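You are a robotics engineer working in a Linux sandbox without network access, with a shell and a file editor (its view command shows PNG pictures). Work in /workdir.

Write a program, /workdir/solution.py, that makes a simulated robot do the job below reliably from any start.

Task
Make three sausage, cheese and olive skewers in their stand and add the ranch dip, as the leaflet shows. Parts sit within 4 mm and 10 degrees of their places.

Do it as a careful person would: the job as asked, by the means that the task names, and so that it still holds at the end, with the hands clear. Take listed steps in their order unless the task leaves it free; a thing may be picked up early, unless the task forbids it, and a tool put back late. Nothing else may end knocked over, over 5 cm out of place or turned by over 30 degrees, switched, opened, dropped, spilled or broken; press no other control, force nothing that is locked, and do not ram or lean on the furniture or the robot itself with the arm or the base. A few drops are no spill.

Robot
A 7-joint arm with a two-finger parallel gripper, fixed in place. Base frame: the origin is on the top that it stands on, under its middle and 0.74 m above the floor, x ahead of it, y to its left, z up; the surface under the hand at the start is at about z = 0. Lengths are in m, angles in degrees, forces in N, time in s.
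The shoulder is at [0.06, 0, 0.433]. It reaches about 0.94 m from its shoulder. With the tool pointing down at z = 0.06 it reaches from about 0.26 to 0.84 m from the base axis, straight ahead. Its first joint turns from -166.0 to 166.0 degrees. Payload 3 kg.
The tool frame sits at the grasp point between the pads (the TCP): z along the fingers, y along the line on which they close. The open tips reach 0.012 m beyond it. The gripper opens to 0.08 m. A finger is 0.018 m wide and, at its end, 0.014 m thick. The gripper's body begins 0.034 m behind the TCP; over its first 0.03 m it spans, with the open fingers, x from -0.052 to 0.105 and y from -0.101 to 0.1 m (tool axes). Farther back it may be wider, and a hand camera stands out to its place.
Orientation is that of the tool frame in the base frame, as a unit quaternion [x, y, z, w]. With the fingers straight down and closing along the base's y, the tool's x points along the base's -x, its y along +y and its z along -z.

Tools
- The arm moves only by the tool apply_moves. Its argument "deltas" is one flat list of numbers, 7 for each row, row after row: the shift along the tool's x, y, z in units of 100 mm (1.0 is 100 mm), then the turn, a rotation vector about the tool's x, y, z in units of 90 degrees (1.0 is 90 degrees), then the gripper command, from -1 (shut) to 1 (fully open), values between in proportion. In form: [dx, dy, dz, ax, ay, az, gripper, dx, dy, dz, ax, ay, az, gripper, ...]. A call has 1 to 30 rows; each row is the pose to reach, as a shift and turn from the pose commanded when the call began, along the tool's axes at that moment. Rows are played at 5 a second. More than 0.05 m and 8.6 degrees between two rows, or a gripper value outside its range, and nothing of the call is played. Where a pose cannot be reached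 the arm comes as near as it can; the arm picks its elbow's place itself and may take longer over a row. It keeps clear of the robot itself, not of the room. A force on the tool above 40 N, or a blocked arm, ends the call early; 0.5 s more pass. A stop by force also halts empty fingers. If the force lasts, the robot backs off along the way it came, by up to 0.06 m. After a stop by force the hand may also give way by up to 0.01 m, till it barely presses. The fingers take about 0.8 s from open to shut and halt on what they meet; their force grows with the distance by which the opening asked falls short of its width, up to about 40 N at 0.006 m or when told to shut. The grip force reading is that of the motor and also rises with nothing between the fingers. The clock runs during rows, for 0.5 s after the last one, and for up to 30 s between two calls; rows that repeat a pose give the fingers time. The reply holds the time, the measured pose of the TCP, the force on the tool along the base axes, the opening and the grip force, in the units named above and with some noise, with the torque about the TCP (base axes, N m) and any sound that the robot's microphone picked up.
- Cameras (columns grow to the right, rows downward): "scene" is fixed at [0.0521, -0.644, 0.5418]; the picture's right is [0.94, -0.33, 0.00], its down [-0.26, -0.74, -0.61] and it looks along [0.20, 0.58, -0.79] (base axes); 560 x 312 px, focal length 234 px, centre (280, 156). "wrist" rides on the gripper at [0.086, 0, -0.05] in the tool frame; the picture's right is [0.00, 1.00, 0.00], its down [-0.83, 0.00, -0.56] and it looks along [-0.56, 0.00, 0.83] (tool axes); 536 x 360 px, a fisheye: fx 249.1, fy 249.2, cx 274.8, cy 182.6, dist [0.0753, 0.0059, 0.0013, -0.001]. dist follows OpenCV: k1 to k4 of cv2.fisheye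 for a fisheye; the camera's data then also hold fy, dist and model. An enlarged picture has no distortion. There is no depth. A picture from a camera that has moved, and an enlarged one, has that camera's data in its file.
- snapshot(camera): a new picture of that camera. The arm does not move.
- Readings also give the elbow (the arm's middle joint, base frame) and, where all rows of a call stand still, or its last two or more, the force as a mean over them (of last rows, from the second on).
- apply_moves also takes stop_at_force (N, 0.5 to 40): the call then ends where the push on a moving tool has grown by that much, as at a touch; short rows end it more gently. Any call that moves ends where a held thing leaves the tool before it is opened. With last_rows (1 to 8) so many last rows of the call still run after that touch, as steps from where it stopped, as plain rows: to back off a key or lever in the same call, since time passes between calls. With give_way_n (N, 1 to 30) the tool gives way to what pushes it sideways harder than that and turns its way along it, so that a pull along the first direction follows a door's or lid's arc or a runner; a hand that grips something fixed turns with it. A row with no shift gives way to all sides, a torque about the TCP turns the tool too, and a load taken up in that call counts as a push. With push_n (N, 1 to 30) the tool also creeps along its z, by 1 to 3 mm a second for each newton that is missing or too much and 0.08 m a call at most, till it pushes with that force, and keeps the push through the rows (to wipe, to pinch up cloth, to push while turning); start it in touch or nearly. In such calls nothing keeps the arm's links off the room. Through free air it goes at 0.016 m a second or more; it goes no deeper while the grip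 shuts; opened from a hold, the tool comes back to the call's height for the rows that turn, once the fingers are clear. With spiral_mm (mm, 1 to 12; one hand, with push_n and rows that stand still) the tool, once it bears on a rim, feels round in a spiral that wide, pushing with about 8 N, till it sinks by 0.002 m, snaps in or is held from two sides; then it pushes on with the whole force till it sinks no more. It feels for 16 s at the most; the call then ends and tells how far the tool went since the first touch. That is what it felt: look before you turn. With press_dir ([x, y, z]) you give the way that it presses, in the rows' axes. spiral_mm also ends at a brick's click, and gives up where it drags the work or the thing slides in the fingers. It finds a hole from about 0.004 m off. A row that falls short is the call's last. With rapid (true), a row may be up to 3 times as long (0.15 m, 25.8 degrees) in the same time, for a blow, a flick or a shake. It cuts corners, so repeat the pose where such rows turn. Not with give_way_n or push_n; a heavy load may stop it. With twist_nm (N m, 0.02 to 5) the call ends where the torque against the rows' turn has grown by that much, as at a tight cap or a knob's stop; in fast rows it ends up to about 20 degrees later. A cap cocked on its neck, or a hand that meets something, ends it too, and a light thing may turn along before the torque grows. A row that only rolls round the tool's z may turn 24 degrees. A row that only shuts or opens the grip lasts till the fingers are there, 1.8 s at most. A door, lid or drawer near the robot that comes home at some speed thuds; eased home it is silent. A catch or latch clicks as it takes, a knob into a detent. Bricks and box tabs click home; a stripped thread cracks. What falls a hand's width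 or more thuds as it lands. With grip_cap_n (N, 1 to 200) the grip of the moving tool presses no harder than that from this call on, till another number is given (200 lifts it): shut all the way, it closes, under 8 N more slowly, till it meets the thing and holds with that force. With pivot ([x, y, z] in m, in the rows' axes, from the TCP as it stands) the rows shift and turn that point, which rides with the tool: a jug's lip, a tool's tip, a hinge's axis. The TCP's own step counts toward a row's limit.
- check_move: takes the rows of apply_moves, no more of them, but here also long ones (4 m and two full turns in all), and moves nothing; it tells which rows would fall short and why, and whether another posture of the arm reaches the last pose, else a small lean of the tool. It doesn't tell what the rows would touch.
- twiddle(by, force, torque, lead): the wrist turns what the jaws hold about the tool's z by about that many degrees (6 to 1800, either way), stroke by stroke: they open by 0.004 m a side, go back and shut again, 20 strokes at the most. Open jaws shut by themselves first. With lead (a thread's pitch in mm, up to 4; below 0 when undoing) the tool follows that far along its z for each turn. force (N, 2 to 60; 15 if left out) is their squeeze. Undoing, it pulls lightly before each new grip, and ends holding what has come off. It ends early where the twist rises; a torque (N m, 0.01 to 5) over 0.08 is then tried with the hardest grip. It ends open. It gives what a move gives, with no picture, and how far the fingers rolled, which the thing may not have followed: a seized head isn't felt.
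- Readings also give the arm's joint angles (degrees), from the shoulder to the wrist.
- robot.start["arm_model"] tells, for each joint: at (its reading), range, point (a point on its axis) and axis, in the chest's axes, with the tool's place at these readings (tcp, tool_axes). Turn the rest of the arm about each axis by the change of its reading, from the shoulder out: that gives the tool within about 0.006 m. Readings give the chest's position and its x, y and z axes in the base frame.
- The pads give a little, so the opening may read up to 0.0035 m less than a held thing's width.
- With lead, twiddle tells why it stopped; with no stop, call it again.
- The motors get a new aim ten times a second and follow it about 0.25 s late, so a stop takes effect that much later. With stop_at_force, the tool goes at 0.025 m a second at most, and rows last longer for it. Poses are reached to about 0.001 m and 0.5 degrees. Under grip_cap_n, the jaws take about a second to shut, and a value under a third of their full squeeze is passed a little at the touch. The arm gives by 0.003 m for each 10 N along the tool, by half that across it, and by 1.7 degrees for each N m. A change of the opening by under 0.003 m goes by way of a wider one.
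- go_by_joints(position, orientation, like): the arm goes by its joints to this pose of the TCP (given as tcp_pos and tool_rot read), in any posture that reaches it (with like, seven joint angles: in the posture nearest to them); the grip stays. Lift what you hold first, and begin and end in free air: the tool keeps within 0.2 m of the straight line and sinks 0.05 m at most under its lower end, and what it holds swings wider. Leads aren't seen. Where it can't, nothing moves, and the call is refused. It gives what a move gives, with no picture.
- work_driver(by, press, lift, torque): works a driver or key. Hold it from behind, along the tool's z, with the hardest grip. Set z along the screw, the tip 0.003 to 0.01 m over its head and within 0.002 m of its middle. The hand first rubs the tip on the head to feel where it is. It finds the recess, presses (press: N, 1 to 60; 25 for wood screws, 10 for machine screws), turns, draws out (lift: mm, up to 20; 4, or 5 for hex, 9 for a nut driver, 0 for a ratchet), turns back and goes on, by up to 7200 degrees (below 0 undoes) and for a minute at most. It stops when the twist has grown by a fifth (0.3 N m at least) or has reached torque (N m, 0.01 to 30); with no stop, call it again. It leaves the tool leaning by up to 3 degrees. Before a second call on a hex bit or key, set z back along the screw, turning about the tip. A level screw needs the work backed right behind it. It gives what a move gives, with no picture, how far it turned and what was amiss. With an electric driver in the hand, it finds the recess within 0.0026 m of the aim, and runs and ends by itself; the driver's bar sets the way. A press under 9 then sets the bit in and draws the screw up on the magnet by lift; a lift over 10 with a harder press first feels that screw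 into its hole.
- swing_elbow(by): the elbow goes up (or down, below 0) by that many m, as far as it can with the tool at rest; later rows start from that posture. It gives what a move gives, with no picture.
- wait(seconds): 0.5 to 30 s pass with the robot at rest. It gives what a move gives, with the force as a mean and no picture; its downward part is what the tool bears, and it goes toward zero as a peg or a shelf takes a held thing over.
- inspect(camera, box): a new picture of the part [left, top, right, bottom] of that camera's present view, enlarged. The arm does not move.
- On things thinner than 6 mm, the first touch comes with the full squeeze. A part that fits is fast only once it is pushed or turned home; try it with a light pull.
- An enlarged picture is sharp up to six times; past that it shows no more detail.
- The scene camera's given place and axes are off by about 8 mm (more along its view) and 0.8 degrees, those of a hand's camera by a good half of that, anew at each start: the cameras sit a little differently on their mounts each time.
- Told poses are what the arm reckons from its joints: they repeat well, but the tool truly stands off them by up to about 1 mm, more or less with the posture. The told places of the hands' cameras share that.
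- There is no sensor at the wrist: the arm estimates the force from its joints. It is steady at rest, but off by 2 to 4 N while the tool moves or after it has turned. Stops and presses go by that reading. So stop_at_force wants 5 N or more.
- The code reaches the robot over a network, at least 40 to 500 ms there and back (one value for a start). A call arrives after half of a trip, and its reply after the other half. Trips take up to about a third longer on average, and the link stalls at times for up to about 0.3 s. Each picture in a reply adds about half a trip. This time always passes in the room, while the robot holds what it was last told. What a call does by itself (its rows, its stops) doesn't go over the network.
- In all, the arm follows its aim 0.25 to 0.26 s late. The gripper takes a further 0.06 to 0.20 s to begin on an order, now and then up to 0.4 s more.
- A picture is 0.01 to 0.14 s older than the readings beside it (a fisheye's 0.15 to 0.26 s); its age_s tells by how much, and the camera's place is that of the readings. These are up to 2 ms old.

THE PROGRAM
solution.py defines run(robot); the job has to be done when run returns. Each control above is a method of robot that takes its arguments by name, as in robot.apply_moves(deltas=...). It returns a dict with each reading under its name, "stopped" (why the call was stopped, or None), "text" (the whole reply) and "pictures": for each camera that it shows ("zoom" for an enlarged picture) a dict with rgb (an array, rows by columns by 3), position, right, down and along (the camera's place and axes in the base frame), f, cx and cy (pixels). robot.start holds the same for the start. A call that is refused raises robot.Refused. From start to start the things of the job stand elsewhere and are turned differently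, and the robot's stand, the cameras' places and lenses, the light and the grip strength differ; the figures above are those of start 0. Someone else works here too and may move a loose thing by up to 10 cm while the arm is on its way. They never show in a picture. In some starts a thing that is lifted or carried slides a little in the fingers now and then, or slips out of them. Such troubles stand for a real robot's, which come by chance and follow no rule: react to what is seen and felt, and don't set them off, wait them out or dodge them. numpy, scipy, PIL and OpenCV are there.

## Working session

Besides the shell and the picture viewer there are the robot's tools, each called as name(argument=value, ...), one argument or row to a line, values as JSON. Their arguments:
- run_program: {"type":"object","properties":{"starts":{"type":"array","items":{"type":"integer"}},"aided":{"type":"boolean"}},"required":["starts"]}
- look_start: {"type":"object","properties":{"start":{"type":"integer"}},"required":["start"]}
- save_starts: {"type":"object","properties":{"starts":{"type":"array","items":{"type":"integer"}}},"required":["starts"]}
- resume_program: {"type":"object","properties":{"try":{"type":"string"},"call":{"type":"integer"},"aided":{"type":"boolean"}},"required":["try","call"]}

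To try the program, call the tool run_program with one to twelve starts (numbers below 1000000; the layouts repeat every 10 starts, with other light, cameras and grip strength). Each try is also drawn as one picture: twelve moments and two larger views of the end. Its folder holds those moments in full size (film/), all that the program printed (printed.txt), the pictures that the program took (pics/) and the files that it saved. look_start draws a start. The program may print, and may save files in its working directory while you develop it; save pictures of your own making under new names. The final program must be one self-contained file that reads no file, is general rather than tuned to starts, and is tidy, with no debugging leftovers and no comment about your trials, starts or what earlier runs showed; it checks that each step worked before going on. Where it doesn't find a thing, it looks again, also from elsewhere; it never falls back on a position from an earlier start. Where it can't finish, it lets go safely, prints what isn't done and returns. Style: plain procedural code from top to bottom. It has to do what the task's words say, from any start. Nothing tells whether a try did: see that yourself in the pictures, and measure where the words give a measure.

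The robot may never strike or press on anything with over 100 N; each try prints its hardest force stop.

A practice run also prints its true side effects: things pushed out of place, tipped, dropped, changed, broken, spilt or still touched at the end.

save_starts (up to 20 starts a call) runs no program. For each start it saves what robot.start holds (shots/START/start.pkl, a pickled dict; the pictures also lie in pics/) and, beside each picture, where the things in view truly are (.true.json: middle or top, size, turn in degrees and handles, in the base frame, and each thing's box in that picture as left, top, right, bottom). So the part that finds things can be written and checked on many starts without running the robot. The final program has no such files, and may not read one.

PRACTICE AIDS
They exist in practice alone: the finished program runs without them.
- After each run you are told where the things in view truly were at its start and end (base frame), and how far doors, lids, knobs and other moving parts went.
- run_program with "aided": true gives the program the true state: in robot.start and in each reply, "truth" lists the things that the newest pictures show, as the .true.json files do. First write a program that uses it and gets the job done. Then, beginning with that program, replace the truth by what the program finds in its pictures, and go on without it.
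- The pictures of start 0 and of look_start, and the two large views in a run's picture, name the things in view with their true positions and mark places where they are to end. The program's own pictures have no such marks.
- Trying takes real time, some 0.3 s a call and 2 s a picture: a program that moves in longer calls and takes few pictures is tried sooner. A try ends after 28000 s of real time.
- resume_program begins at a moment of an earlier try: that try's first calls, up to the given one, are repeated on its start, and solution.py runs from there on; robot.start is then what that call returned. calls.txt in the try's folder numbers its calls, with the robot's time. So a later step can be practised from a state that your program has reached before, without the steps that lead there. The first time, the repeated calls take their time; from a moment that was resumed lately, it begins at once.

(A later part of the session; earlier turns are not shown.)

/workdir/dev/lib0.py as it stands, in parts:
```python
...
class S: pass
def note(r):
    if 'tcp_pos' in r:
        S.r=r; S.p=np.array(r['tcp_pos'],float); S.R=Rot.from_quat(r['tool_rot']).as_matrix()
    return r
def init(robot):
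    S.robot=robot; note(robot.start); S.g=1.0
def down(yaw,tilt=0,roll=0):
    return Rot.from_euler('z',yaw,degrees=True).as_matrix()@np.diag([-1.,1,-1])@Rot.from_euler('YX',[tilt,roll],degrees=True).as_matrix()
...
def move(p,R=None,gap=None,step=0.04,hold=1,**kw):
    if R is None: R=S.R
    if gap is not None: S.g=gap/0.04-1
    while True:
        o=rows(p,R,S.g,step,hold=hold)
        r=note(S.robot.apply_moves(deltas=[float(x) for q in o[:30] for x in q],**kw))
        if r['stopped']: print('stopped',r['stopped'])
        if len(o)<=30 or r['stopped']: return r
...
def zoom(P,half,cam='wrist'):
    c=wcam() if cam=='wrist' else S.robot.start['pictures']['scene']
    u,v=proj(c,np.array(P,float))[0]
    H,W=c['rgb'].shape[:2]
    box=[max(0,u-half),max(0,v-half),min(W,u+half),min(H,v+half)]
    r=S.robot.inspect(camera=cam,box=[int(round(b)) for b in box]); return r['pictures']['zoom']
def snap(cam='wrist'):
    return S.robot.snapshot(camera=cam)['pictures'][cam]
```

run_program(
  starts=[8],
  aided=true,
)

```text
start 8: the program ran to its end; ended at 21 s after 25 calls; force stops 0; side effects: none; picture: runs/004_start8/film.png
truly, at the start (base frame, m): skewer stand middle [0.325, -0.32, 0.015], turned -90.0 degrees; sausage slice middle [0.25, -0.23, 0.008], turned -132.0 degrees; cheese cube middle [0.408, -0.367, 0.01], turned 105.0 degrees; green olive middle [0.146, -0.497, 0.012], turned -87.0 degrees; steel pick middle [0.171, -0.258, 0.058], turned -86.0 degrees; sausage slice middle [0.08, -0.312, 0.008], turned -179.0 degrees; cheese cube middle [0.226, -0.37, 0.01], turned 98.0 degrees; green olive middle [0.44, -0.439, 0.012], turned -29.0 degrees; steel pick middle [0.174, -0.298, 0.058], turned -86.0 degrees; sausage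 slice middle [0.447, -0.21, 0.008], turned -136.0 degrees; cheese cube middle [0.448, -0.394, 0.01], turned -179.0 degrees; green olive middle [0.15, -0.4, 0.012], turned -162.0 degrees; steel pick middle [0.176, -0.338, 0.058], turned -86.0 degrees; ranch pot middle [0.059, -0.448, 0.02], turned -157.0 degrees; pick rest middle [0.176, -0.298, 0.013], turned -86.0 degrees; narrow tasting plate middle [0.34, -0.512, 0.004], turned -90.0 degrees
truly, at the end (base frame, m): skewer stand middle [0.325, -0.32, 0.015], turned -90.0 degrees; sausage slice middle [0.25, -0.23, 0.008], turned -132.0 degrees; cheese cube middle [0.408, -0.367, 0.01], turned 105.0 degrees; green olive middle [0.146, -0.497, 0.012], turned -87.0 degrees; steel pick middle [0.171, -0.258, 0.058], turned -86.0 degrees; sausage slice middle [0.08, -0.312, 0.008], turned -179.0 degrees; cheese cube middle [0.226, -0.37, 0.01], turned 98.0 degrees; green olive middle [0.44, -0.439, 0.012], turned -29.0 degrees; steel pick middle [0.174, -0.298, 0.058], turned -86.0 degrees; sausage slice middle [0.447, -0.21, 0.008], turned -136.0 degrees; cheese cube middle [0.448, -0.394, 0.01], turned -179.0 degrees; green olive middle [0.15, -0.4, 0.012], turned -162.0 degrees; steel pick middle [0.176, -0.338, 0.058], turned -86.0 degrees; ranch pot middle [0.059, -0.448, 0.02], turned -157.0 degrees; long tasting plate middle [0.305, -0.105, 0.004], turned -90.0 degrees; pick rest middle [0.176, -0.298, 0.013], turned -86.0 degrees
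[ 0.41196254 -0.86877453 -0.27480479]
clock: 5.5
tcp_pos: [0.3603, -0.1202, 0.3002]
tool_rot: [-0.217, 0.966, 0.137, -0.031]
force: [-1.7, 0.1, -0.5]
moment: [-0.05, 0.04, -0.27]
finger_gap: 0.08
grip_force: 0.1
joint angles: [-49.5, -21.5, 24.4, 158.7, 22.2, 56.3, -67.7]
elbow: [0.0559, 0.057, 0.755]
joints allow a turn about the tool's z of: [220.0, -150.0]
chest position: [0.0, 0.0001, 0.433]
chest axes: [[1.0, 0.0, 0.0], [0.0, 1.0, 0.0], [0.0, 0.0, 1.0]]
clock: 8.8
tcp_pos: [0.3602, -0.1197, 0.2998]
tool_rot: [0.838, -0.528, -0.114, -0.073]
force: [0.2, 2.5, -0.9]
moment: [-0.3, 0.33, -0.02]
finger_gap: 0.08
grip_force: 0.0
joint angles: [-37.1, -20.4, 11.7, 159.4, 16.9, 54.4, -153.7]
elbow: [0.043, 0.0337, 0.7571]
joints allow a turn about the tool's z of: [310.0, -60.0]
chest position: [0.0, 0.0001, 0.433]
chest axes: [[1.0, 0.0, 0.0], [0.0, 1.0, 0.0], [0.0, 0.0, 1.0]]
clock: 10.7
tcp_pos: [0.3594, -0.1203, 0.2996]
tool_rot: [0.835, -0.532, -0.118, -0.077]
force: [0.4, 2.9, -2.2]
mean force: [0.47, 2.8, -1.93]
moment: [-0.22, 0.37, 0.05]
finger_gap: 0.02
grip_force: 0.1
joint angles: [-37.2, -20.3, 11.5, 159.3, 17.2, 54.7, -153.6]
elbow: [0.0432, 0.0329, 0.7571]
joints allow a turn about the tool's z of: [310.0, -60.0]
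chest position: [0.0, 0.0001, 0.433]
chest axes: [[1.0, 0.0, 0.0], [0.0, 1.0, 0.0], [0.0, 0.0, 1.0]]
clock: 12.6
tcp_pos: [0.3604, -0.1199, 0.3008]
tool_rot: [0.837, -0.529, -0.12, -0.073]
force: [-0.1, 2.9, -1.7]
mean force: [0.01, 2.94, -1.76]
moment: [-0.3, 0.28, 0.04]
finger_gap: 0.0
grip_force: 21.4
joint angles: [-37.2, -20.1, 11.7, 158.8, 16.6, 55.2, -153.3]
elbow: [0.0439, 0.0329, 0.758]
joints allow a turn about the tool's z of: [310.0, -60.0]
chest position: [0.0, 0.0001, 0.433]
chest axes: [[1.0, 0.0, 0.0], [0.0, 1.0, 0.0], [0.0, 0.0, 1.0]]
clock: 20.6
tcp_pos: [0.3223, -0.2392, 0.2991]
tool_rot: [0.926, 0.372, -0.055, -0.028]
force: [-3.3, 1.1, -3.1]
moment: [-0.12, 0.01, 0.14]
finger_gap: 0.08
grip_force: 0.2
joint angles: [43.4, -98.8, -75.5, 150.8, -79.1, 111.3, -208.9]
elbow: [-0.1142, -0.275, 0.4051]
out of reach, approached as far as the arm can: row 1 (row 1: joint 2, 7 at its end (1 is at the shoulder); short by 0.012 m and 7.0 degrees)
joints allow a turn about the tool's z of: [360.0, 0.0]
chest position: [0.0, 0.0001, 0.433]
chest axes: [[1.0, 0.0, 0.0], [0.0, 1.0, 0.0], [0.0, 0.0, 1.0]]
```

```bash
cd /workdir; cat > dev/mont.py <<'EOF'
import sys,cv2,numpy as np
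def mont(files,out,cols=3,w=536):
    ims=[]
    for f in files:
        i=cv2.imread(f) if isinstance(f,str) else f
        i=cv2.resize(i,(w,int(i.shape[0]*w/i.shape[1])),interpolation=cv2.INTER_AREA if w<i.shape[1] else cv2.INTER_CUBIC)
        if isinstance(f,str): cv2.putText(i,f.split('/')[-1][:-4],(3,14),0,0.45,(0,255,255),1)
        ims.append(i)
    R=[]
    for k in range(0,len(ims),cols):
        r=ims[k:k+cols]; h=max(i.shape[0] for i in r)
        r=[np.pad(i,((0,h-i.shape[0]),(0,0),(0,0))) for i in r]+[np.zeros((h,w,3),np.uint8)]*(cols-len(r))
        R.append(np.hstack(r))
    cv2.imwrite(out,np.vstack(R))
if __name__=='__main__':
    mont(sys.argv[3:],'/workdir/pics/m.png',int(sys.argv[1]),int(sys.argv[2]))
EOF
ls runs/004_start8/pics/*.png; P=runs/004_start8/pics; F=($(ls $P/*zoom.png)); python3 dev/mont.py 2 800 ${F[0]} ${F[2]} ${F[1]} ${F[3]} ${F[4]} ${F[6]}; cp pics/m.png pics/m1.png;  python3 dev/mont.py 2 536 ${F[5]} ${F[7]}
```

```text
runs/004_start8/pics/000_scene.png
runs/004_start8/pics/000_wrist.png
runs/004_start8/pics/005_zoom.png
runs/004_start8/pics/006_zoom.png
runs/004_start8/pics/008_zoom.png
runs/004_start8/pics/009_zoom.png
runs/004_start8/pics/012_zoom.png
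runs/004_start8/pics/013_zoom.png
runs/004_start8/pics/015_zoom.png
runs/004_start8/pics/016_zoom.png
runs/004_start8/pics/021_wrist.png
runs/004_start8/pics/022_zoom.png
runs/004_start8/pics/023_zoom.png
runs/004_start8/pics/027_wrist.png
runs/004_start8/pics/028_zoom.png
```

View /workdir/pics/m1.png

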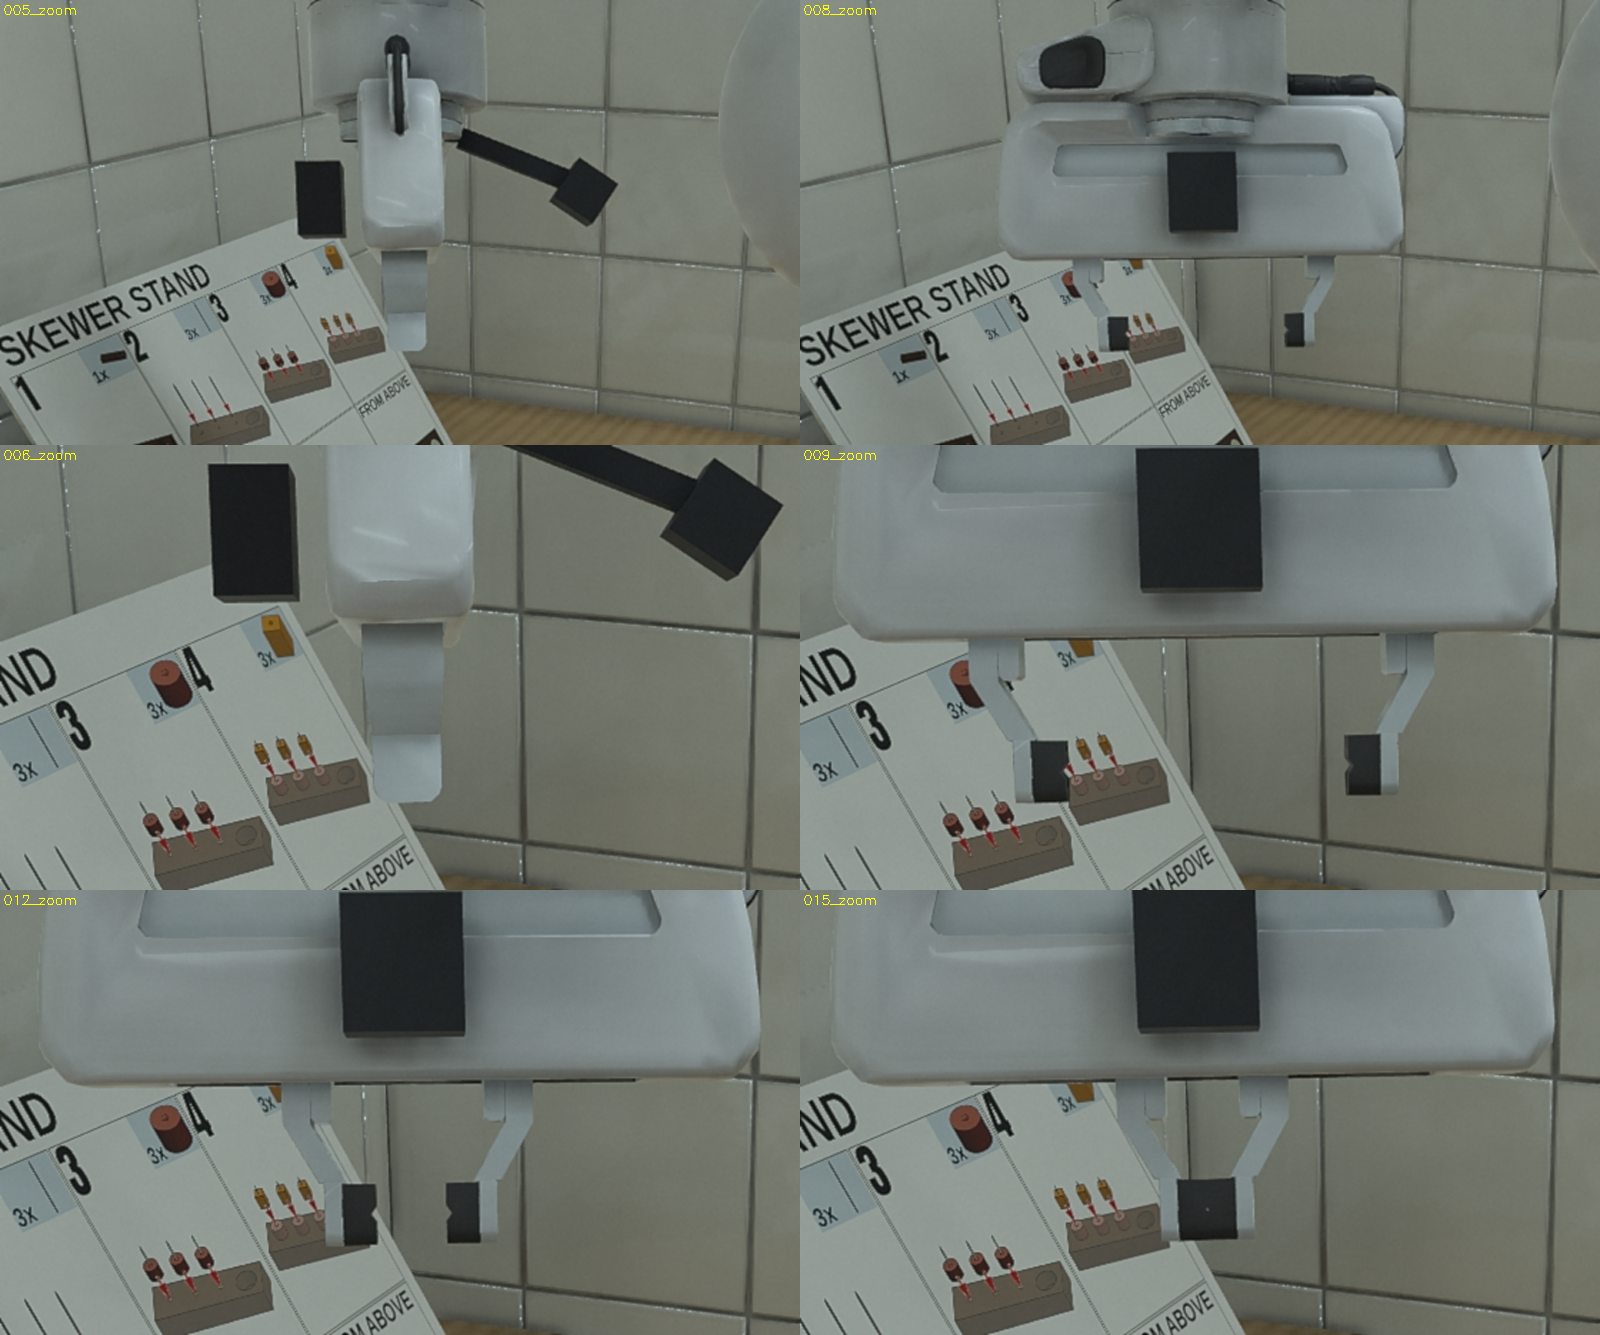

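View /workdir/pics/m.png

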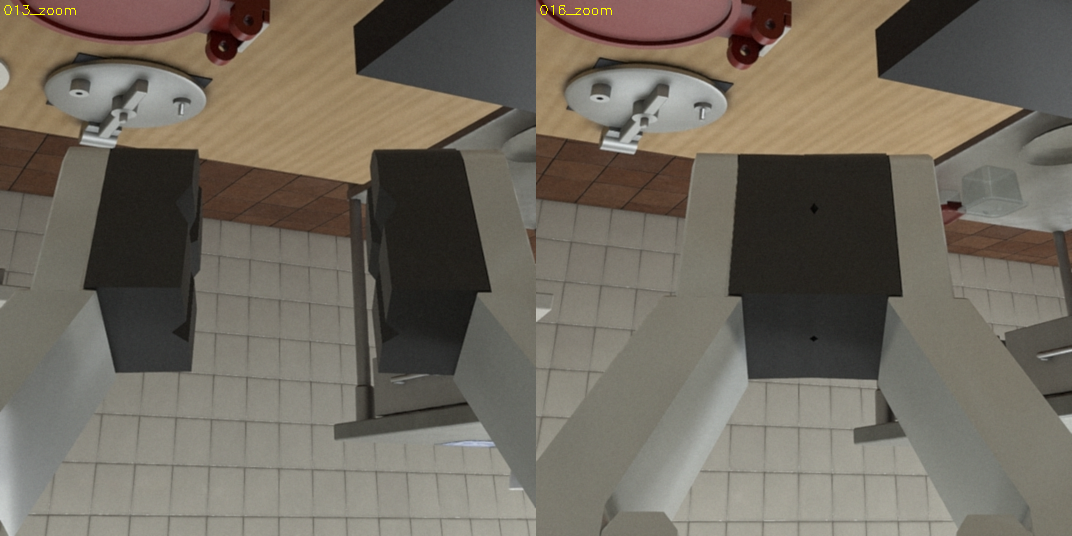

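```bash
cd /workdir; cat > dev/e2.py <<'EOF'
def raw(d,w=(0,0,0),n=1,hold=1,**kw):
    o=[[*(np.array(d)*10*k/n),*(np.array(w)/90*k/n),S.g] for k in range(1,n+1)]; o+=[o[-1]]*hold
    return note(S.robot.apply_moves(deltas=[float(x) for q in o for x in q],**kw))
def show(tag,P,R):
    print(tag,np.round((S.p-P)*1000,2),np.round(Rot.from_matrix(S.R@R.T).as_rotvec(degrees=True),2),S.r['force'],S.r['joint angles'])
def run(robot):
    init(robot)
    print(repr(robot.start['tcp_pos']),repr(robot.start['tool_rot']))
    move([0.174,-0.298,0.2],down(0))
    P=np.array([0.174,-0.298,0.135]);R=down(0)
    move(P,R); show('arrive',P,R)
    for k in range(3): raw([0,0,0]); show('still',P,R)
    note(robot.wait(seconds=2)); show('wait',P,R)
    for k in range(6): raw([0.0002,0,0]); show('x-.2',P,R)
    for k in range(6): raw([-0.0002,0,0]); show('x+.2',P,R)
    for k in range(6): raw([0,0.0002,0]); show('y+.2',P,R)
    for k in range(6): raw([0,-0.0002,0]); show('y-.2',P,R)
    for k in range(5): raw([0,0,0],[0.2,0,0]); show('rx+.2',P,R)
    for k in range(5): raw([0,0,0],[-0.2,0,0]); show('rx-.2',P,R)
    for k in range(5): raw([0,0,0],[0,0.2,0]); show('ry+.2',P,R)
    for k in range(5): raw([0,0,0],[0,-0.2,0]); show('ry-.2',P,R)
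    for k in range(3): raw([0,0,-0.01],n=5); show('up',P,R)
    for k in range(6): raw([0,0,0.005],n=3); show('down',P,R)
    snap(); zoom([0.174,-0.298,0.11],30); zoom([0.174,-0.298,0.025],30)
    move([0.174,-0.298,0.2],down(0))
    move([0.325,-0.28,0.2],down(0))
    move([0.365,-0.28,0.08],down(0))
    snap(); zoom([0.325,-0.28,0.03],30)
    r=robot.snapshot(camera='wrist'); print(r.keys()); print(r['text']); print(r['truth']); print(r['pictures']['wrist']['position'])
    move([0.25,-0.23,0.1],down(0)); move([0.25,-0.23,0.05],down(0)); zoom([0.25,-0.23,0.01],45)
    move([0.25,-0.23,0.15],down(0));move([0.146,-0.497,0.15],down(0)); move([0.146,-0.497,0.05],down(0)); zoom([0.146,-0.497,0.012],45)
    move([0.146,-0.497,0.1],down(0)); move([0.059,-0.448,0.1],down(0)); zoom([0.059,-0.448,0.02],65)
    move([0.059,-0.448,0.2],down(0)); move([0.325,-0.4,0.2],down(0));move([0.325,-0.4,0.1],down(0)); zoom([0.325,-0.4,0.02],65)
EOF
cat dev/lib0.py dev/e2.py > solution.py
```

```text
(no output)
```

run_program(
  starts=[8],
  aided=true,
)

```text
start 8: the program ran to its end; ended at 84 s after 82 calls; force stops 0; side effects: none; picture: runs/005_start8/film.png
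truly, at the start (base frame, m): skewer stand middle [0.325, -0.32, 0.015], turned -90.0 degrees; sausage slice middle [0.25, -0.23, 0.008], turned -132.0 degrees; cheese cube middle [0.408, -0.367, 0.01], turned 105.0 degrees; green olive middle [0.146, -0.497, 0.012], turned -87.0 degrees; steel pick middle [0.171, -0.258, 0.058], turned -86.0 degrees; sausage slice middle [0.08, -0.312, 0.008], turned -179.0 degrees; cheese cube middle [0.226, -0.37, 0.01], turned 98.0 degrees; green olive middle [0.44, -0.439, 0.012], turned -29.0 degrees; steel pick middle [0.174, -0.298, 0.058], turned -86.0 degrees; sausage slice middle [0.447, -0.21, 0.008], turned -136.0 degrees; cheese cube middle [0.448, -0.394, 0.01], turned -179.0 degrees; green olive middle [0.15, -0.4, 0.012], turned -162.0 degrees; steel pick middle [0.176, -0.338, 0.058], turned -86.0 degrees; ranch pot middle [0.059, -0.448, 0.02], turned -157.0 degrees; pick rest middle [0.176, -0.298, 0.013], turned -86.0 degrees; narrow tasting plate middle [0.34, -0.512, 0.004], turned -90.0 degrees
truly, at the end (base frame, m): skewer stand middle [0.325, -0.32, 0.015], turned -90.0 degrees; sausage slice middle [0.25, -0.23, 0.008], turned -132.0 degrees; cheese cube middle [0.408, -0.367, 0.01], turned 105.0 degrees; green olive middle [0.146, -0.497, 0.012], turned -87.0 degrees; steel pick middle [0.171, -0.258, 0.058], turned -86.0 degrees; cheese cube middle [0.226, -0.37, 0.01], turned 98.0 degrees; green olive middle [0.44, -0.439, 0.012], turned -29.0 degrees; steel pick middle [0.174, -0.298, 0.058], turned -86.0 degrees; sausage slice middle [0.447, -0.21, 0.008], turned -136.0 degrees; cheese cube middle [0.448, -0.394, 0.01], turned -179.0 degrees; green olive middle [0.15, -0.4, 0.012], turned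 -162.0 degrees; steel pick middle [0.176, -0.338, 0.058], turned -86.0 degrees; narrow tasting plate middle [0.34, -0.512, 0.004], turned -90.0 degrees; pick rest middle [0.176, -0.298, 0.013], turned -86.0 degrees; skewer leaflet middle [0.584, -0.32, 0.133], turned -90.0 degrees; long tasting plate middle [0.305, -0.105, 0.004], turned -90.0 degrees
.2, 167.7, -12.4, 2.0, -60.3]
down [ 0.8 -0.1  0.3] [ 0.23 -0.11  0.  ] [-1.6, 0.6, 1.0] [-74.3, 11.9, 1.7, 167.3, -12.9, 0.9, -59.7]
dict_keys(['stopped', 'text', 'taken', 'truth', 'pictures'])
taken
[{'name': 'skewer stand', 'centre': [0.325, -0.32, 0.015], 'size': [0.24, 0.08, 0.03], 'yaw': -90.0, 'tilt': 0, 'foot_top_z': [0.0, 0.03]}, {'name': 'sausage slice', 'centre': [0.25, -0.23, 0.008], 'size': [0.03, 0.03, 0.016], 'yaw': -132.0, 'tilt': 0, 'foot_top_z': [0.0, 0.016]}, {'name': 'cheese cube', 'centre': [0.408, -0.367, 0.01], 'size': [0.02, 0.02, 0.02], 'yaw': 105.0, 'tilt': 0, 'foot_top_z': [0.0, 0.02]}, {'name': 'green olive', 'centre': [0.146, -0.497, 0.012], 'size': [0.021, 0.021, 0.024], 'yaw': -87.0, 'tilt': 0, 'foot_top_z': [0.0, 0.024]}, {'name': 'steel pick', 'centre': [0.171, -0.258, 0.058], 'size': [0.004, 0.003, 0.105], 'yaw': -86.0, 'tilt': 2, 'foot_top_z': [0.005, 0.11]}, {'name': 'cheese cube', 'centre': [0.226, -0.37, 0.01], 'size': [0.02, 0.02, 0.02], 'yaw': 98.0, 'tilt': 0, 'foot_top_z': [0.0, 0.02]}, {'name': 'green olive', 'centre': [0.44, -0.439, 0.012], 'size': [0.021, 0.021, 0.024], 'yaw': -29.0, 'tilt': 0, 'foot_top_z': [0.0, 0.024]}, {'name': 'sausage slice', 'centre': [0.447, -0.21, 0.008], 'size': [0.03, 0.03, 0.016], 'yaw': -136.0, 'tilt': 0, 'foot_top_z': [0.0, 0.016]}, {'name': 'cheese cube', 'centre': [0.448, -0.394, 0.01], 'size': [0.02, 0.02, 0.02], 'yaw': -179.0, 'tilt': 0, 'foot_top_z':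 [0.0, 0.02]}, {'name': 'green olive', 'centre': [0.15, -0.4, 0.012], 'size': [0.021, 0.021, 0.024], 'yaw': -162.0, 'tilt': 0, 'foot_top_z': [0.0, 0.024]}, {'name': 'long tasting plate', 'centre': [0.305, -0.105, 0.004], 'size': [0.115, 0.2, 0.007], 'yaw': -90.0, 'tilt': 0, 'foot_top_z': [0.0, 0.007]}, {'name': 'pick rest', 'centre': [0.176, -0.298, 0.013], 'size': [0.12, 0.04, 0.025], 'yaw': -86.0, 'tilt': 0, 'foot_top_z': [0.0, 0.025]}, {'name': 'skewer leaflet', 'centre': [0.584, -0.32, 0.133], 'size': [0.42, 0.193, 0.265], 'yaw': -90.0, 'tilt': 0, 'foot_top_z': [0.0, 0.265]}, {'name': 'narrow tasting plate', 'centre': [0.34, -0.512, 0.004], 'size': [0.07, 0.2, 0.007], 'yaw': -90.0, 'tilt': 0, 'foot_top_z': [0.0, 0.007]}, {'name': 'brass thumb screw', 'centre': [0.395, 0.025, 0.024], 'size': [0.025, 0.025, 0.026], 'yaw': 90.0, 'tilt': 0, 'foot_top_z': [0.011, 0.037]}, {'name': 'parts board', 'centre': [0.29, 0.09, 0.026], 'size': [0.21, 0.28, 0.052], 'yaw': -90.0, 'tilt': 0, 'foot_top_z': [0.0, 0.052]}]
[ 0.2776 -0.2793  0.1285]
```

```bash
cd /workdir; head -62 runs/005_start8/printed.txt | cut -c1-130; python3 dev/mont.py 3 536 $(ls runs/005_start8/pics/*.png | tail -n +3)
```

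```text
[0.0643, -0.3793, 0.3003] [0.0, 1.0, 0.0, 0.0]
arrive [ 0.6 -0.2  0.2] [0. 0. 0.] [-1.2, 0.1, 0.9] [-73.1, 11.9, 0.7, 167.4, -12.9, 0.7, -59.6]
still [ 0.5 -0.1  0.1] [0. 0. 0.] [-1.3, 0.1, 1.0] [-73.2, 11.9, 0.7, 167.4, -12.9, 0.7, -59.6]
still [ 0.5 -0.1  0.2] [0. 0. 0.] [-1.3, 0.1, 1.0] [-73.2, 11.9, 0.7, 167.4, -12.9, 0.7, -59.6]
still [ 0.5 -0.1  0.2] [0. 0. 0.] [-1.3, -0.3, 1.0] [-73.2, 11.9, 0.7, 167.4, -12.9, 0.7, -59.6]
wait [ 0.5 -0.1  0.2] [0. 0. 0.] [-1.1, 0.0, 0.8] [-73.2, 11.9, 0.7, 167.4, -12.9, 0.7, -59.6]
x-.2 [ 0.5 -0.1  0.2] [0. 0. 0.] [-0.9, -0.1, 0.8] [-73.2, 11.9, 0.7, 167.4, -12.9, 0.7, -59.6]
x-.2 [ 0.5 -0.1  0.2] [0. 0. 0.] [-0.8, 0.1, 0.6] [-73.2, 11.9, 0.7, 167.4, -12.9, 0.7, -59.6]
x-.2 [-0.2 -0.4  0. ] [0. 0. 0.] [-0.6, 0.7, 0.4] [-73.4, 11.9, 0.7, 167.4, -12.9, 0.7, -59.8]
x-.2 [-0.2 -0.5  0. ] [0. 0. 0.] [-0.4, 0.8, 0.3] [-73.4, 11.9, 0.7, 167.4, -12.9, 0.7, -59.8]
x-.2 [-0.2 -0.5  0. ] [0. 0. 0.] [-0.4, 0.8, 0.4] [-73.4, 11.9, 0.7, 167.4, -12.9, 0.7, -59.8]
x-.2 [-0.2 -0.4  0. ] [0. 0. 0.] [-0.4, 0.7, 0.4] [-73.4, 11.9, 0.7, 167.4, -12.9, 0.7, -59.8]
x+.2 [-0.2 -0.5  0. ] [0. 0. 0.] [-0.4, 0.8, 0.4] [-73.4, 11.9, 0.7, 167.4, -12.9, 0.7, -59.8]
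x+.2 [-0.2 -0.5  0. ] [0. 0. 0.] [-0.4, 0.5, 0.1] [-73.4, 11.9, 0.7, 167.4, -12.9, 0.7, -59.8]
x+.2 [-0.2 -0.5  0. ] [0. 0. 0.] [-0.4, 0.7, 0.0] [-73.4, 11.9, 0.7, 167.4, -12.9, 0.7, -59.8]
x+.2 [-0.2 -0.5  0. ] [0. 0. 0.] [-0.5, 0.6, 0.0] [-73.4, 11.9, 0.7, 167.4, -12.9, 0.7, -59.8]
x+.2 [0.5 0.2 0.1] [0. 0. 0.] [-1.1, 0.0, 0.3] [-73.2, 11.9, 0.7, 167.4, -12.9, 0.7, -59.6]
x+.2 [0.5 0.2 0.1] [0. 0. 0.] [-1.2, 0.1, 0.2] [-73.2, 11.9, 0.7, 167.4, -12.9, 0.7, -59.6]
y+.2 [0.5 0.2 0.1] [0. 0. 0.] [-1.2, 0.1, 0.1] [-73.2, 11.9, 0.7, 167.4, -12.9, 0.7, -59.6]
y+.2 [0.5 0.2 0.1] [0. 0. 0.] [-1.1, 0.2, 0.0] [-73.2, 11.9, 0.7, 167.4, -12.9, 0.7, -59.6]
y+.2 [0.5 0.2 0.1] [0. 0. 0.] [-1.2, 0.3, 0.0] [-73.2, 11.9, 0.7, 167.4, -12.9, 0.7, -59.6]
y+.2 [0.5 0.2 0.1] [0. 0. 0.] [-1.2, 0.4, 0.0] [-73.2, 11.9, 0.7, 167.4, -12.9, 0.7, -59.6]
y+.2 [0.4 1.1 0. ] [0. 0. 0.] [-0.3, 0.2, 0.0] [-73.1, 11.9, 0.6, 167.6, -12.9, 0.6, -59.6]
y+.2 [0.4 1.1 0. ] [0. 0. 0.] [-0.2, 0.1, 0.0] [-73.1, 11.9, 0.6, 167.6, -12.9, 0.6, -59.6]
y-.2 [0.4 1.1 0. ] [0. 0. 0.] [-0.1, 0.1, 0.2] [-73.1, 11.9, 0.6, 167.6, -12.9, 0.6, -59.6]
y-.2 [0.4 1.1 0. ] [0. 0. 0.] [-0.2, 0.1, 0.3] [-73.1, 11.9, 0.6, 167.6, -12.9, 0.6, -59.6]
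y-.2 [ 0.4  0.1 -0.2] [0. 0. 0.] [0.1, 0.0, -0.5] [-73.2, 11.9, 0.7, 167.5, -12.9, 0.6, -59.6]
y-.2 [ 0.5  0.1 -0.1] [0. 0. 0.] [0.2, 0.0, -0.6] [-73.2, 11.9, 0.6, 167.5, -12.9, 0.6, -59.6]
y-.2 [ 0.5  0.1 -0.1] [0. 0. 0.] [0.2, 0.1, -0.5] [-73.2, 11.9, 0.6, 167.5, -12.9, 0.6, -59.6]
y-.2 [ 0.5  0.1 -0.1] [0. 0. 0.] [0.2, 0.1, -0.5] [-73.2, 11.9, 0.6, 167.5, -12.9, 0.6, -59.6]
rx+.2 [ 0.5  0.1 -0.1] [0. 0. 0.] [0.2, -0.1, -0.6] [-73.2, 11.9, 0.6, 167.5, -12.9, 0.6, -59.6]
rx+.2 [ 1.  -0.6 -0.1] [-0.46 -0.23  0.  ] [0.5, -0.7, -0.4] [-72.4, 12.1, -0.1, 167.5, -13.1, -0.2, -59.4]
rx+.2 [ 0.9 -0.6 -0.1] [-0.46 -0.23  0.  ] [0.4, -0.5, -0.4] [-72.4, 12.1, -0.1, 167.5, -13.1, -0.1, -59.4]
rx+.2 [ 0.9 -0.6 -0.1] [-0.46 -0.23  0.  ] [0.5, -0.4, -0.5] [-72.4, 12.1, -0.1, 167.5, -13.1, -0.1, -59.4]
rx+.2 [ 0.7 -0.3 -0.3] [-0.92  0.    0.  ] [0.0, -0.7, 0.7] [-69.9, 12.2, -2.5, 167.7, -13.6, -0.8, -58.7]
rx-.2 [ 0.7 -0.3 -0.3] [-0.92  0.    0.  ] [0.1, -0.7, 0.7] [-69.9, 12.2, -2.5, 167.7, -13.6, -0.8, -58.7]
rx-.2 [ 0.6 -0.3 -0.3] [-0.92  0.    0.  ] [0.2, -0.8, 0.8] [-69.9, 12.2, -2.5, 167.7, -13.6, -0.8, -58.7]
rx-.2 [ 0.6 -0.5 -0.2] [-0.46  0.23 -0.11] [0.5, -0.5, 1.0] [-70.8, 12.1, -1.6, 167.5, -13.4, 0.1, -58.9]
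rx-.2 [ 0.7 -0.5 -0.3] [-0.46  0.23  0.  ] [0.3, -0.7, 0.8] [-70.8, 12.1, -1.6, 167.5, -13.5, 0.1, -58.9]
rx-.2 [ 0.6 -0.6 -0.3] [ 0.23 -0.11  0.  ] [0.7, -0.6, 0.4] [-74.4, 12.0, 1.7, 167.3, -12.9, 0.9, -59.9]
ry+.2 [ 0.8 -0.6 -0.3] [0.   0.46 0.  ] [0.7, 0.2, 0.8] [-71.8, 12.0, -0.6, 167.2, -13.4, 0.9, -59.0]
ry+.2 [ 0.7 -0.6 -0.3] [0.   0.46 0.  ] [0.5, 0.2, 0.8] [-71.8, 12.0, -0.6, 167.2, -13.4, 0.9, -59.0]
ry+.2 [ 0.7 -0.6 -0.3] [0.   0.46 0.  ] [0.5, 0.2, 0.7] [-71.8, 12.0, -0.6, 167.2, -13.4, 0.9, -59.0]
ry+.2 [ 0.7 -0.6 -0.3] [-0.23  0.8   0.  ] [0.3, -1.0, -0.1] [-69.2, 12.0, -2.9, 167.2, -14.0, 1.0, -58.1]
ry+.2 [ 0.8 -0.5 -0.3] [-0.23  0.8   0.  ] [0.4, -1.1, 0.0] [-69.2, 12.0, -2.9, 167.2, -14.0, 1.0, -58.1]
ry-.2 [ 0.8 -0.5 -0.3] [-0.23  0.8   0.  ] [0.5, -1.1, 0.1] [-69.2, 12.0, -2.9, 167.2, -14.0, 1.0, -58.1]
ry-.2 [ 0.8 -0.5 -0.3] [-0.23  0.8   0.  ] [0.5, -1.2, 0.1] [-69.2, 12.0, -2.9, 167.2, -14.0, 1.0, -58.1]
ry-.2 [ 0.7 -0.5 -0.4] [0.   0.34 0.  ] [-0.2, -0.6, 0.2] [-71.8, 12.0, -0.6, 167.2, -13.4, 0.9, -59.0]
ry-.2 [ 0.7 -0.6 -0.4] [0.   0.34 0.  ] [-0.3, -0.5, 0.3] [-71.8, 12.0, -0.6, 167.2, -13.4, 0.9, -59.0]
ry-.2 [ 0.6 -0.6 -0.4] [ 0.23 -0.11  0.  ] [-0.6, -0.5, 0.4] [-74.3, 12.0, 1.6, 167.3, -12.8, 0.8, -59.9]
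up [ 0.4 -0.6  9.8] [ 0.11 -0.11  0.  ] [-0.2, -0.9, -2.0] [-77.1, 9.3, 4.6, 167.9, -11.6, 2.9, -60.8]
up [ 0.2 -0.4 20.2] [ 0.11 -0.11  0.  ] [-0.2, -0.6, -1.7] [-80.1, 6.5, 8.4, 168.7, -8.8, 5.1, -63.0]
up [ 0.2 -0.3 29.9] [ 0.23 -0.11 -0.11] [-0.3, 0.2, -1.2] [-81.9, 3.8, 11.4, 169.2, -4.7, 7.2, -65.9]
down [ 0.3 -0.2 25.3] [ 0.23 -0.11  0.  ] [-0.4, 1.7, -0.7] [-81.2, 5.1, 10.0, 169.0, -6.8, 6.2, -64.4]
down [ 0.5  0.  19.8] [ 0.23 -0.11  0.  ] [-0.2, 1.4, 0.0] [-79.9, 6.6, 8.2, 168.6, -8.9, 5.0, -62.8]
down [ 0.4 -0.2 15.1] [ 0.11 -0.11  0.  ] [-0.5, 1.6, 1.1] [-78.6, 7.9, 6.5, 168.4, -10.4, 4.0, -61.7]
down [ 0.5  0.1 10.1] [ 0.11 -0.11  0.  ] [-1.1, 0.8, 1.6] [-77.2, 9.2, 4.8, 168.1, -11.6, 3.0, -60.9]
down [ 0.  -0.5  5.5] [ 0.23 -0.11  0.  ] [0.0, 0.5, 2.1] [-75.9, 10.5, 3.2, 167.7, -12.4, 2.0, -60.3]
down [ 0.8 -0.1  0.3] [ 0.23 -0.11  0.  ] [-1.6, 0.6, 1.0] [-74.3, 11.9, 1.7, 167.3, -12.9, 0.9, -59.7]
dict_keys(['stopped', 'text', 'taken', 'truth', 'pictures'])
taken
[{'name': 'skewer stand', 'centre': [0.325, -0.32, 0.015], 'size': [0.24, 0.08, 0.03], 'yaw': -90.0, 'tilt': 0, 'foot_top_z': [0.0
```

View /workdir/pics/m.png

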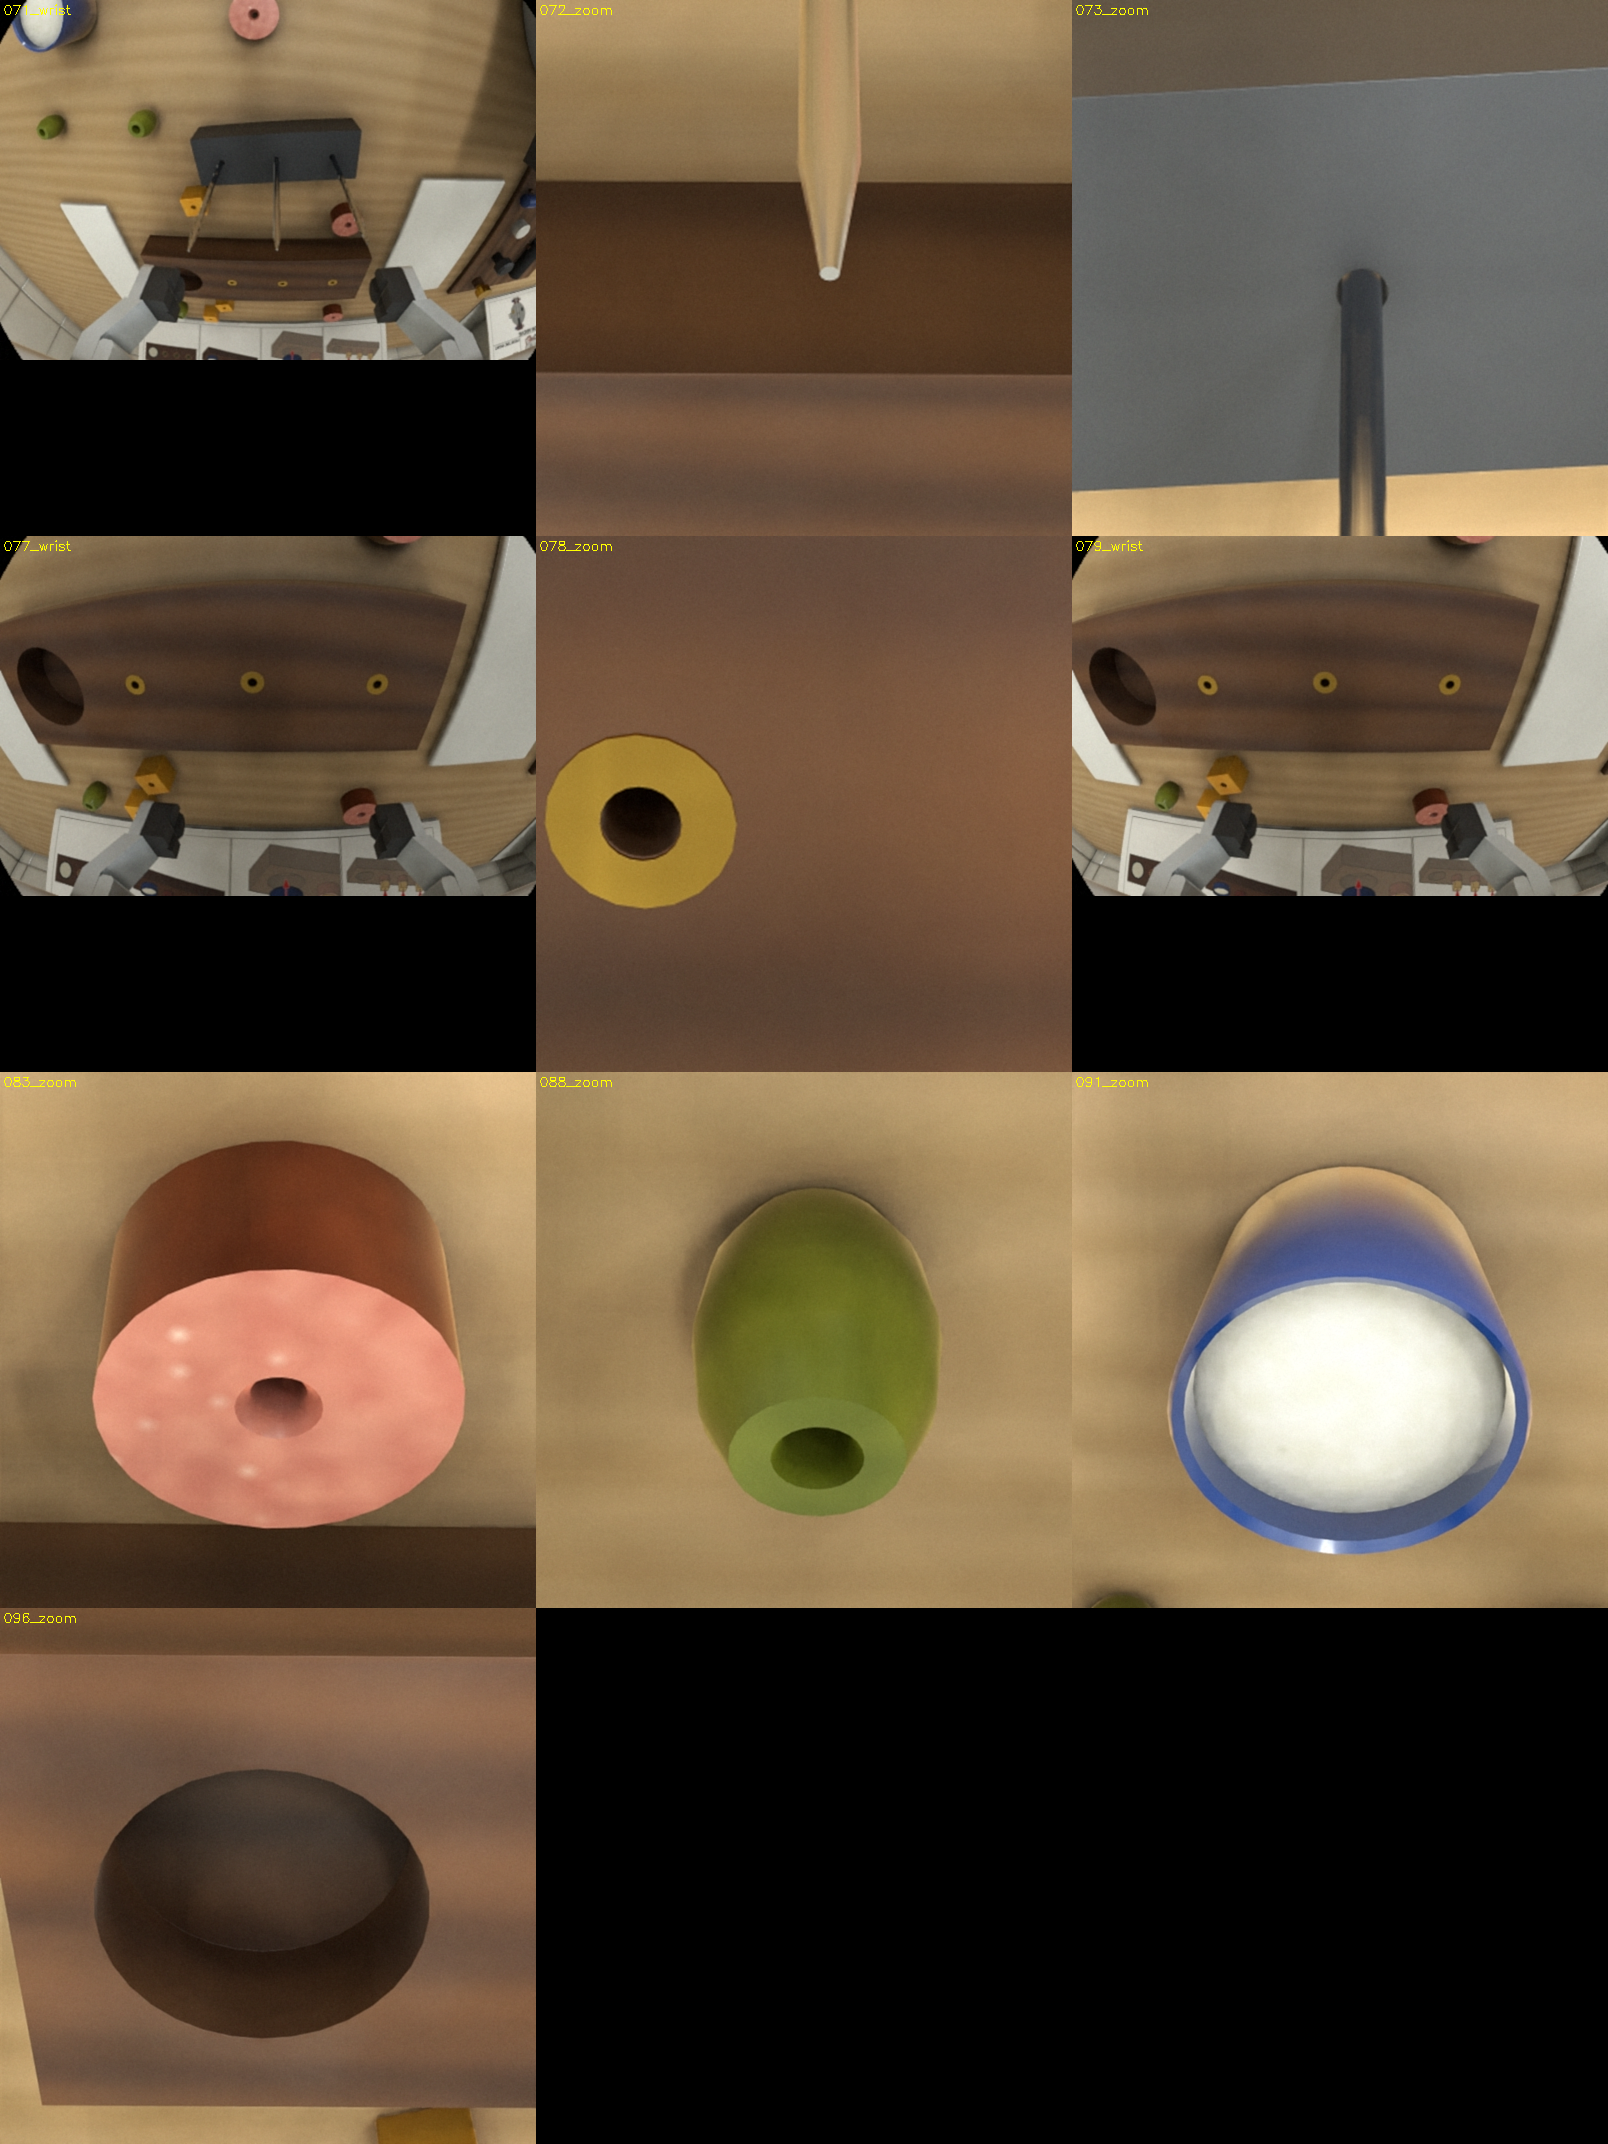

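```bash
cd /workdir; cat > dev/e3.py <<'EOF'
def show(tag):
    r=S.r; print(tag,r['tcp_pos'],r['tool_rot'],'F',r['force'],r['moment'],'gap',r['finger_gap'],r['grip_force'],r['stopped'],[l for l in r['text'].split('\n') if l.split(':')[0] not in ('clock','tcp_pos','tool_rot','force','moment','finger_gap','grip_force','joint angles','elbow','chest position','chest axes','mean force') and not l.startswith('joints allow')])
def truth(name):
    r=S.robot.snapshot(camera='wrist'); print('   truth',[(t['centre'],t['yaw'],t['tilt'],t['foot_top_z']) for t in r['truth'] if name in t['name']])
def run(robot):
    init(robot); R=down(0)
    move([0.174,-0.298,0.2],R,gap=0.025)
    move([0.1725,-0.298,0.135],R); move([0.1725,-0.298,0.09],R,step=0.01); show('at pick')
    zoom([0.1725,-0.298,0.095],60)
    move([0.1725,-0.298,0.09],R,gap=0,hold=6); show('shut')
    move([0.1725,-0.298,0.15],R,step=0.01); show('lift')
    snap(); zoom(S.p-[0,0,0.085],30);zoom(S.p+[0,0,0.0],60)
    move([0.325,-0.29,0.15],R); move([0.325,-0.29,0.12],R,step=0.01); show('above')
    snap(); zoom([0.325,-0.29,0.03],30)
    move([0.325,-0.29,0.112],R,step=0.002,stop_at_force=5); show('touch')
    zoom([0.325,-0.29,0.03],30)
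    r=note(robot.apply_moves(deltas=[0,0,0,0,0,0,-1]*10,push_n=8,spiral_mm=4)); show('spiral')
    zoom([0.325,-0.29,0.03],30); truth('pick')
    move([S.p[0],S.p[1],0.085],R,step=0.002,stop_at_force=6); show('home')
    truth('pick')
    move(S.p,R,gap=0.02,hold=5); move([S.p[0],S.p[1],0.14],R,step=0.01); truth('pick'); zoom([0.325,-0.29,0.11],30)
    move([0.25,-0.23,0.15],R,gap=0.05); move([0.25,-0.23,0.05],R); move([0.25,-0.23,0.016],R,step=0.01); show('at sausage')
    move(S.p,R,gap=0,hold=8,grip_cap_n=15); show('shut')
    move([0.25,-0.23,0.14],R); zoom(S.p-[0,0,0.005],70); truth('saus')
EOF
cat dev/lib0.py dev/e3.py > solution.py
```

```text
(no output)
```

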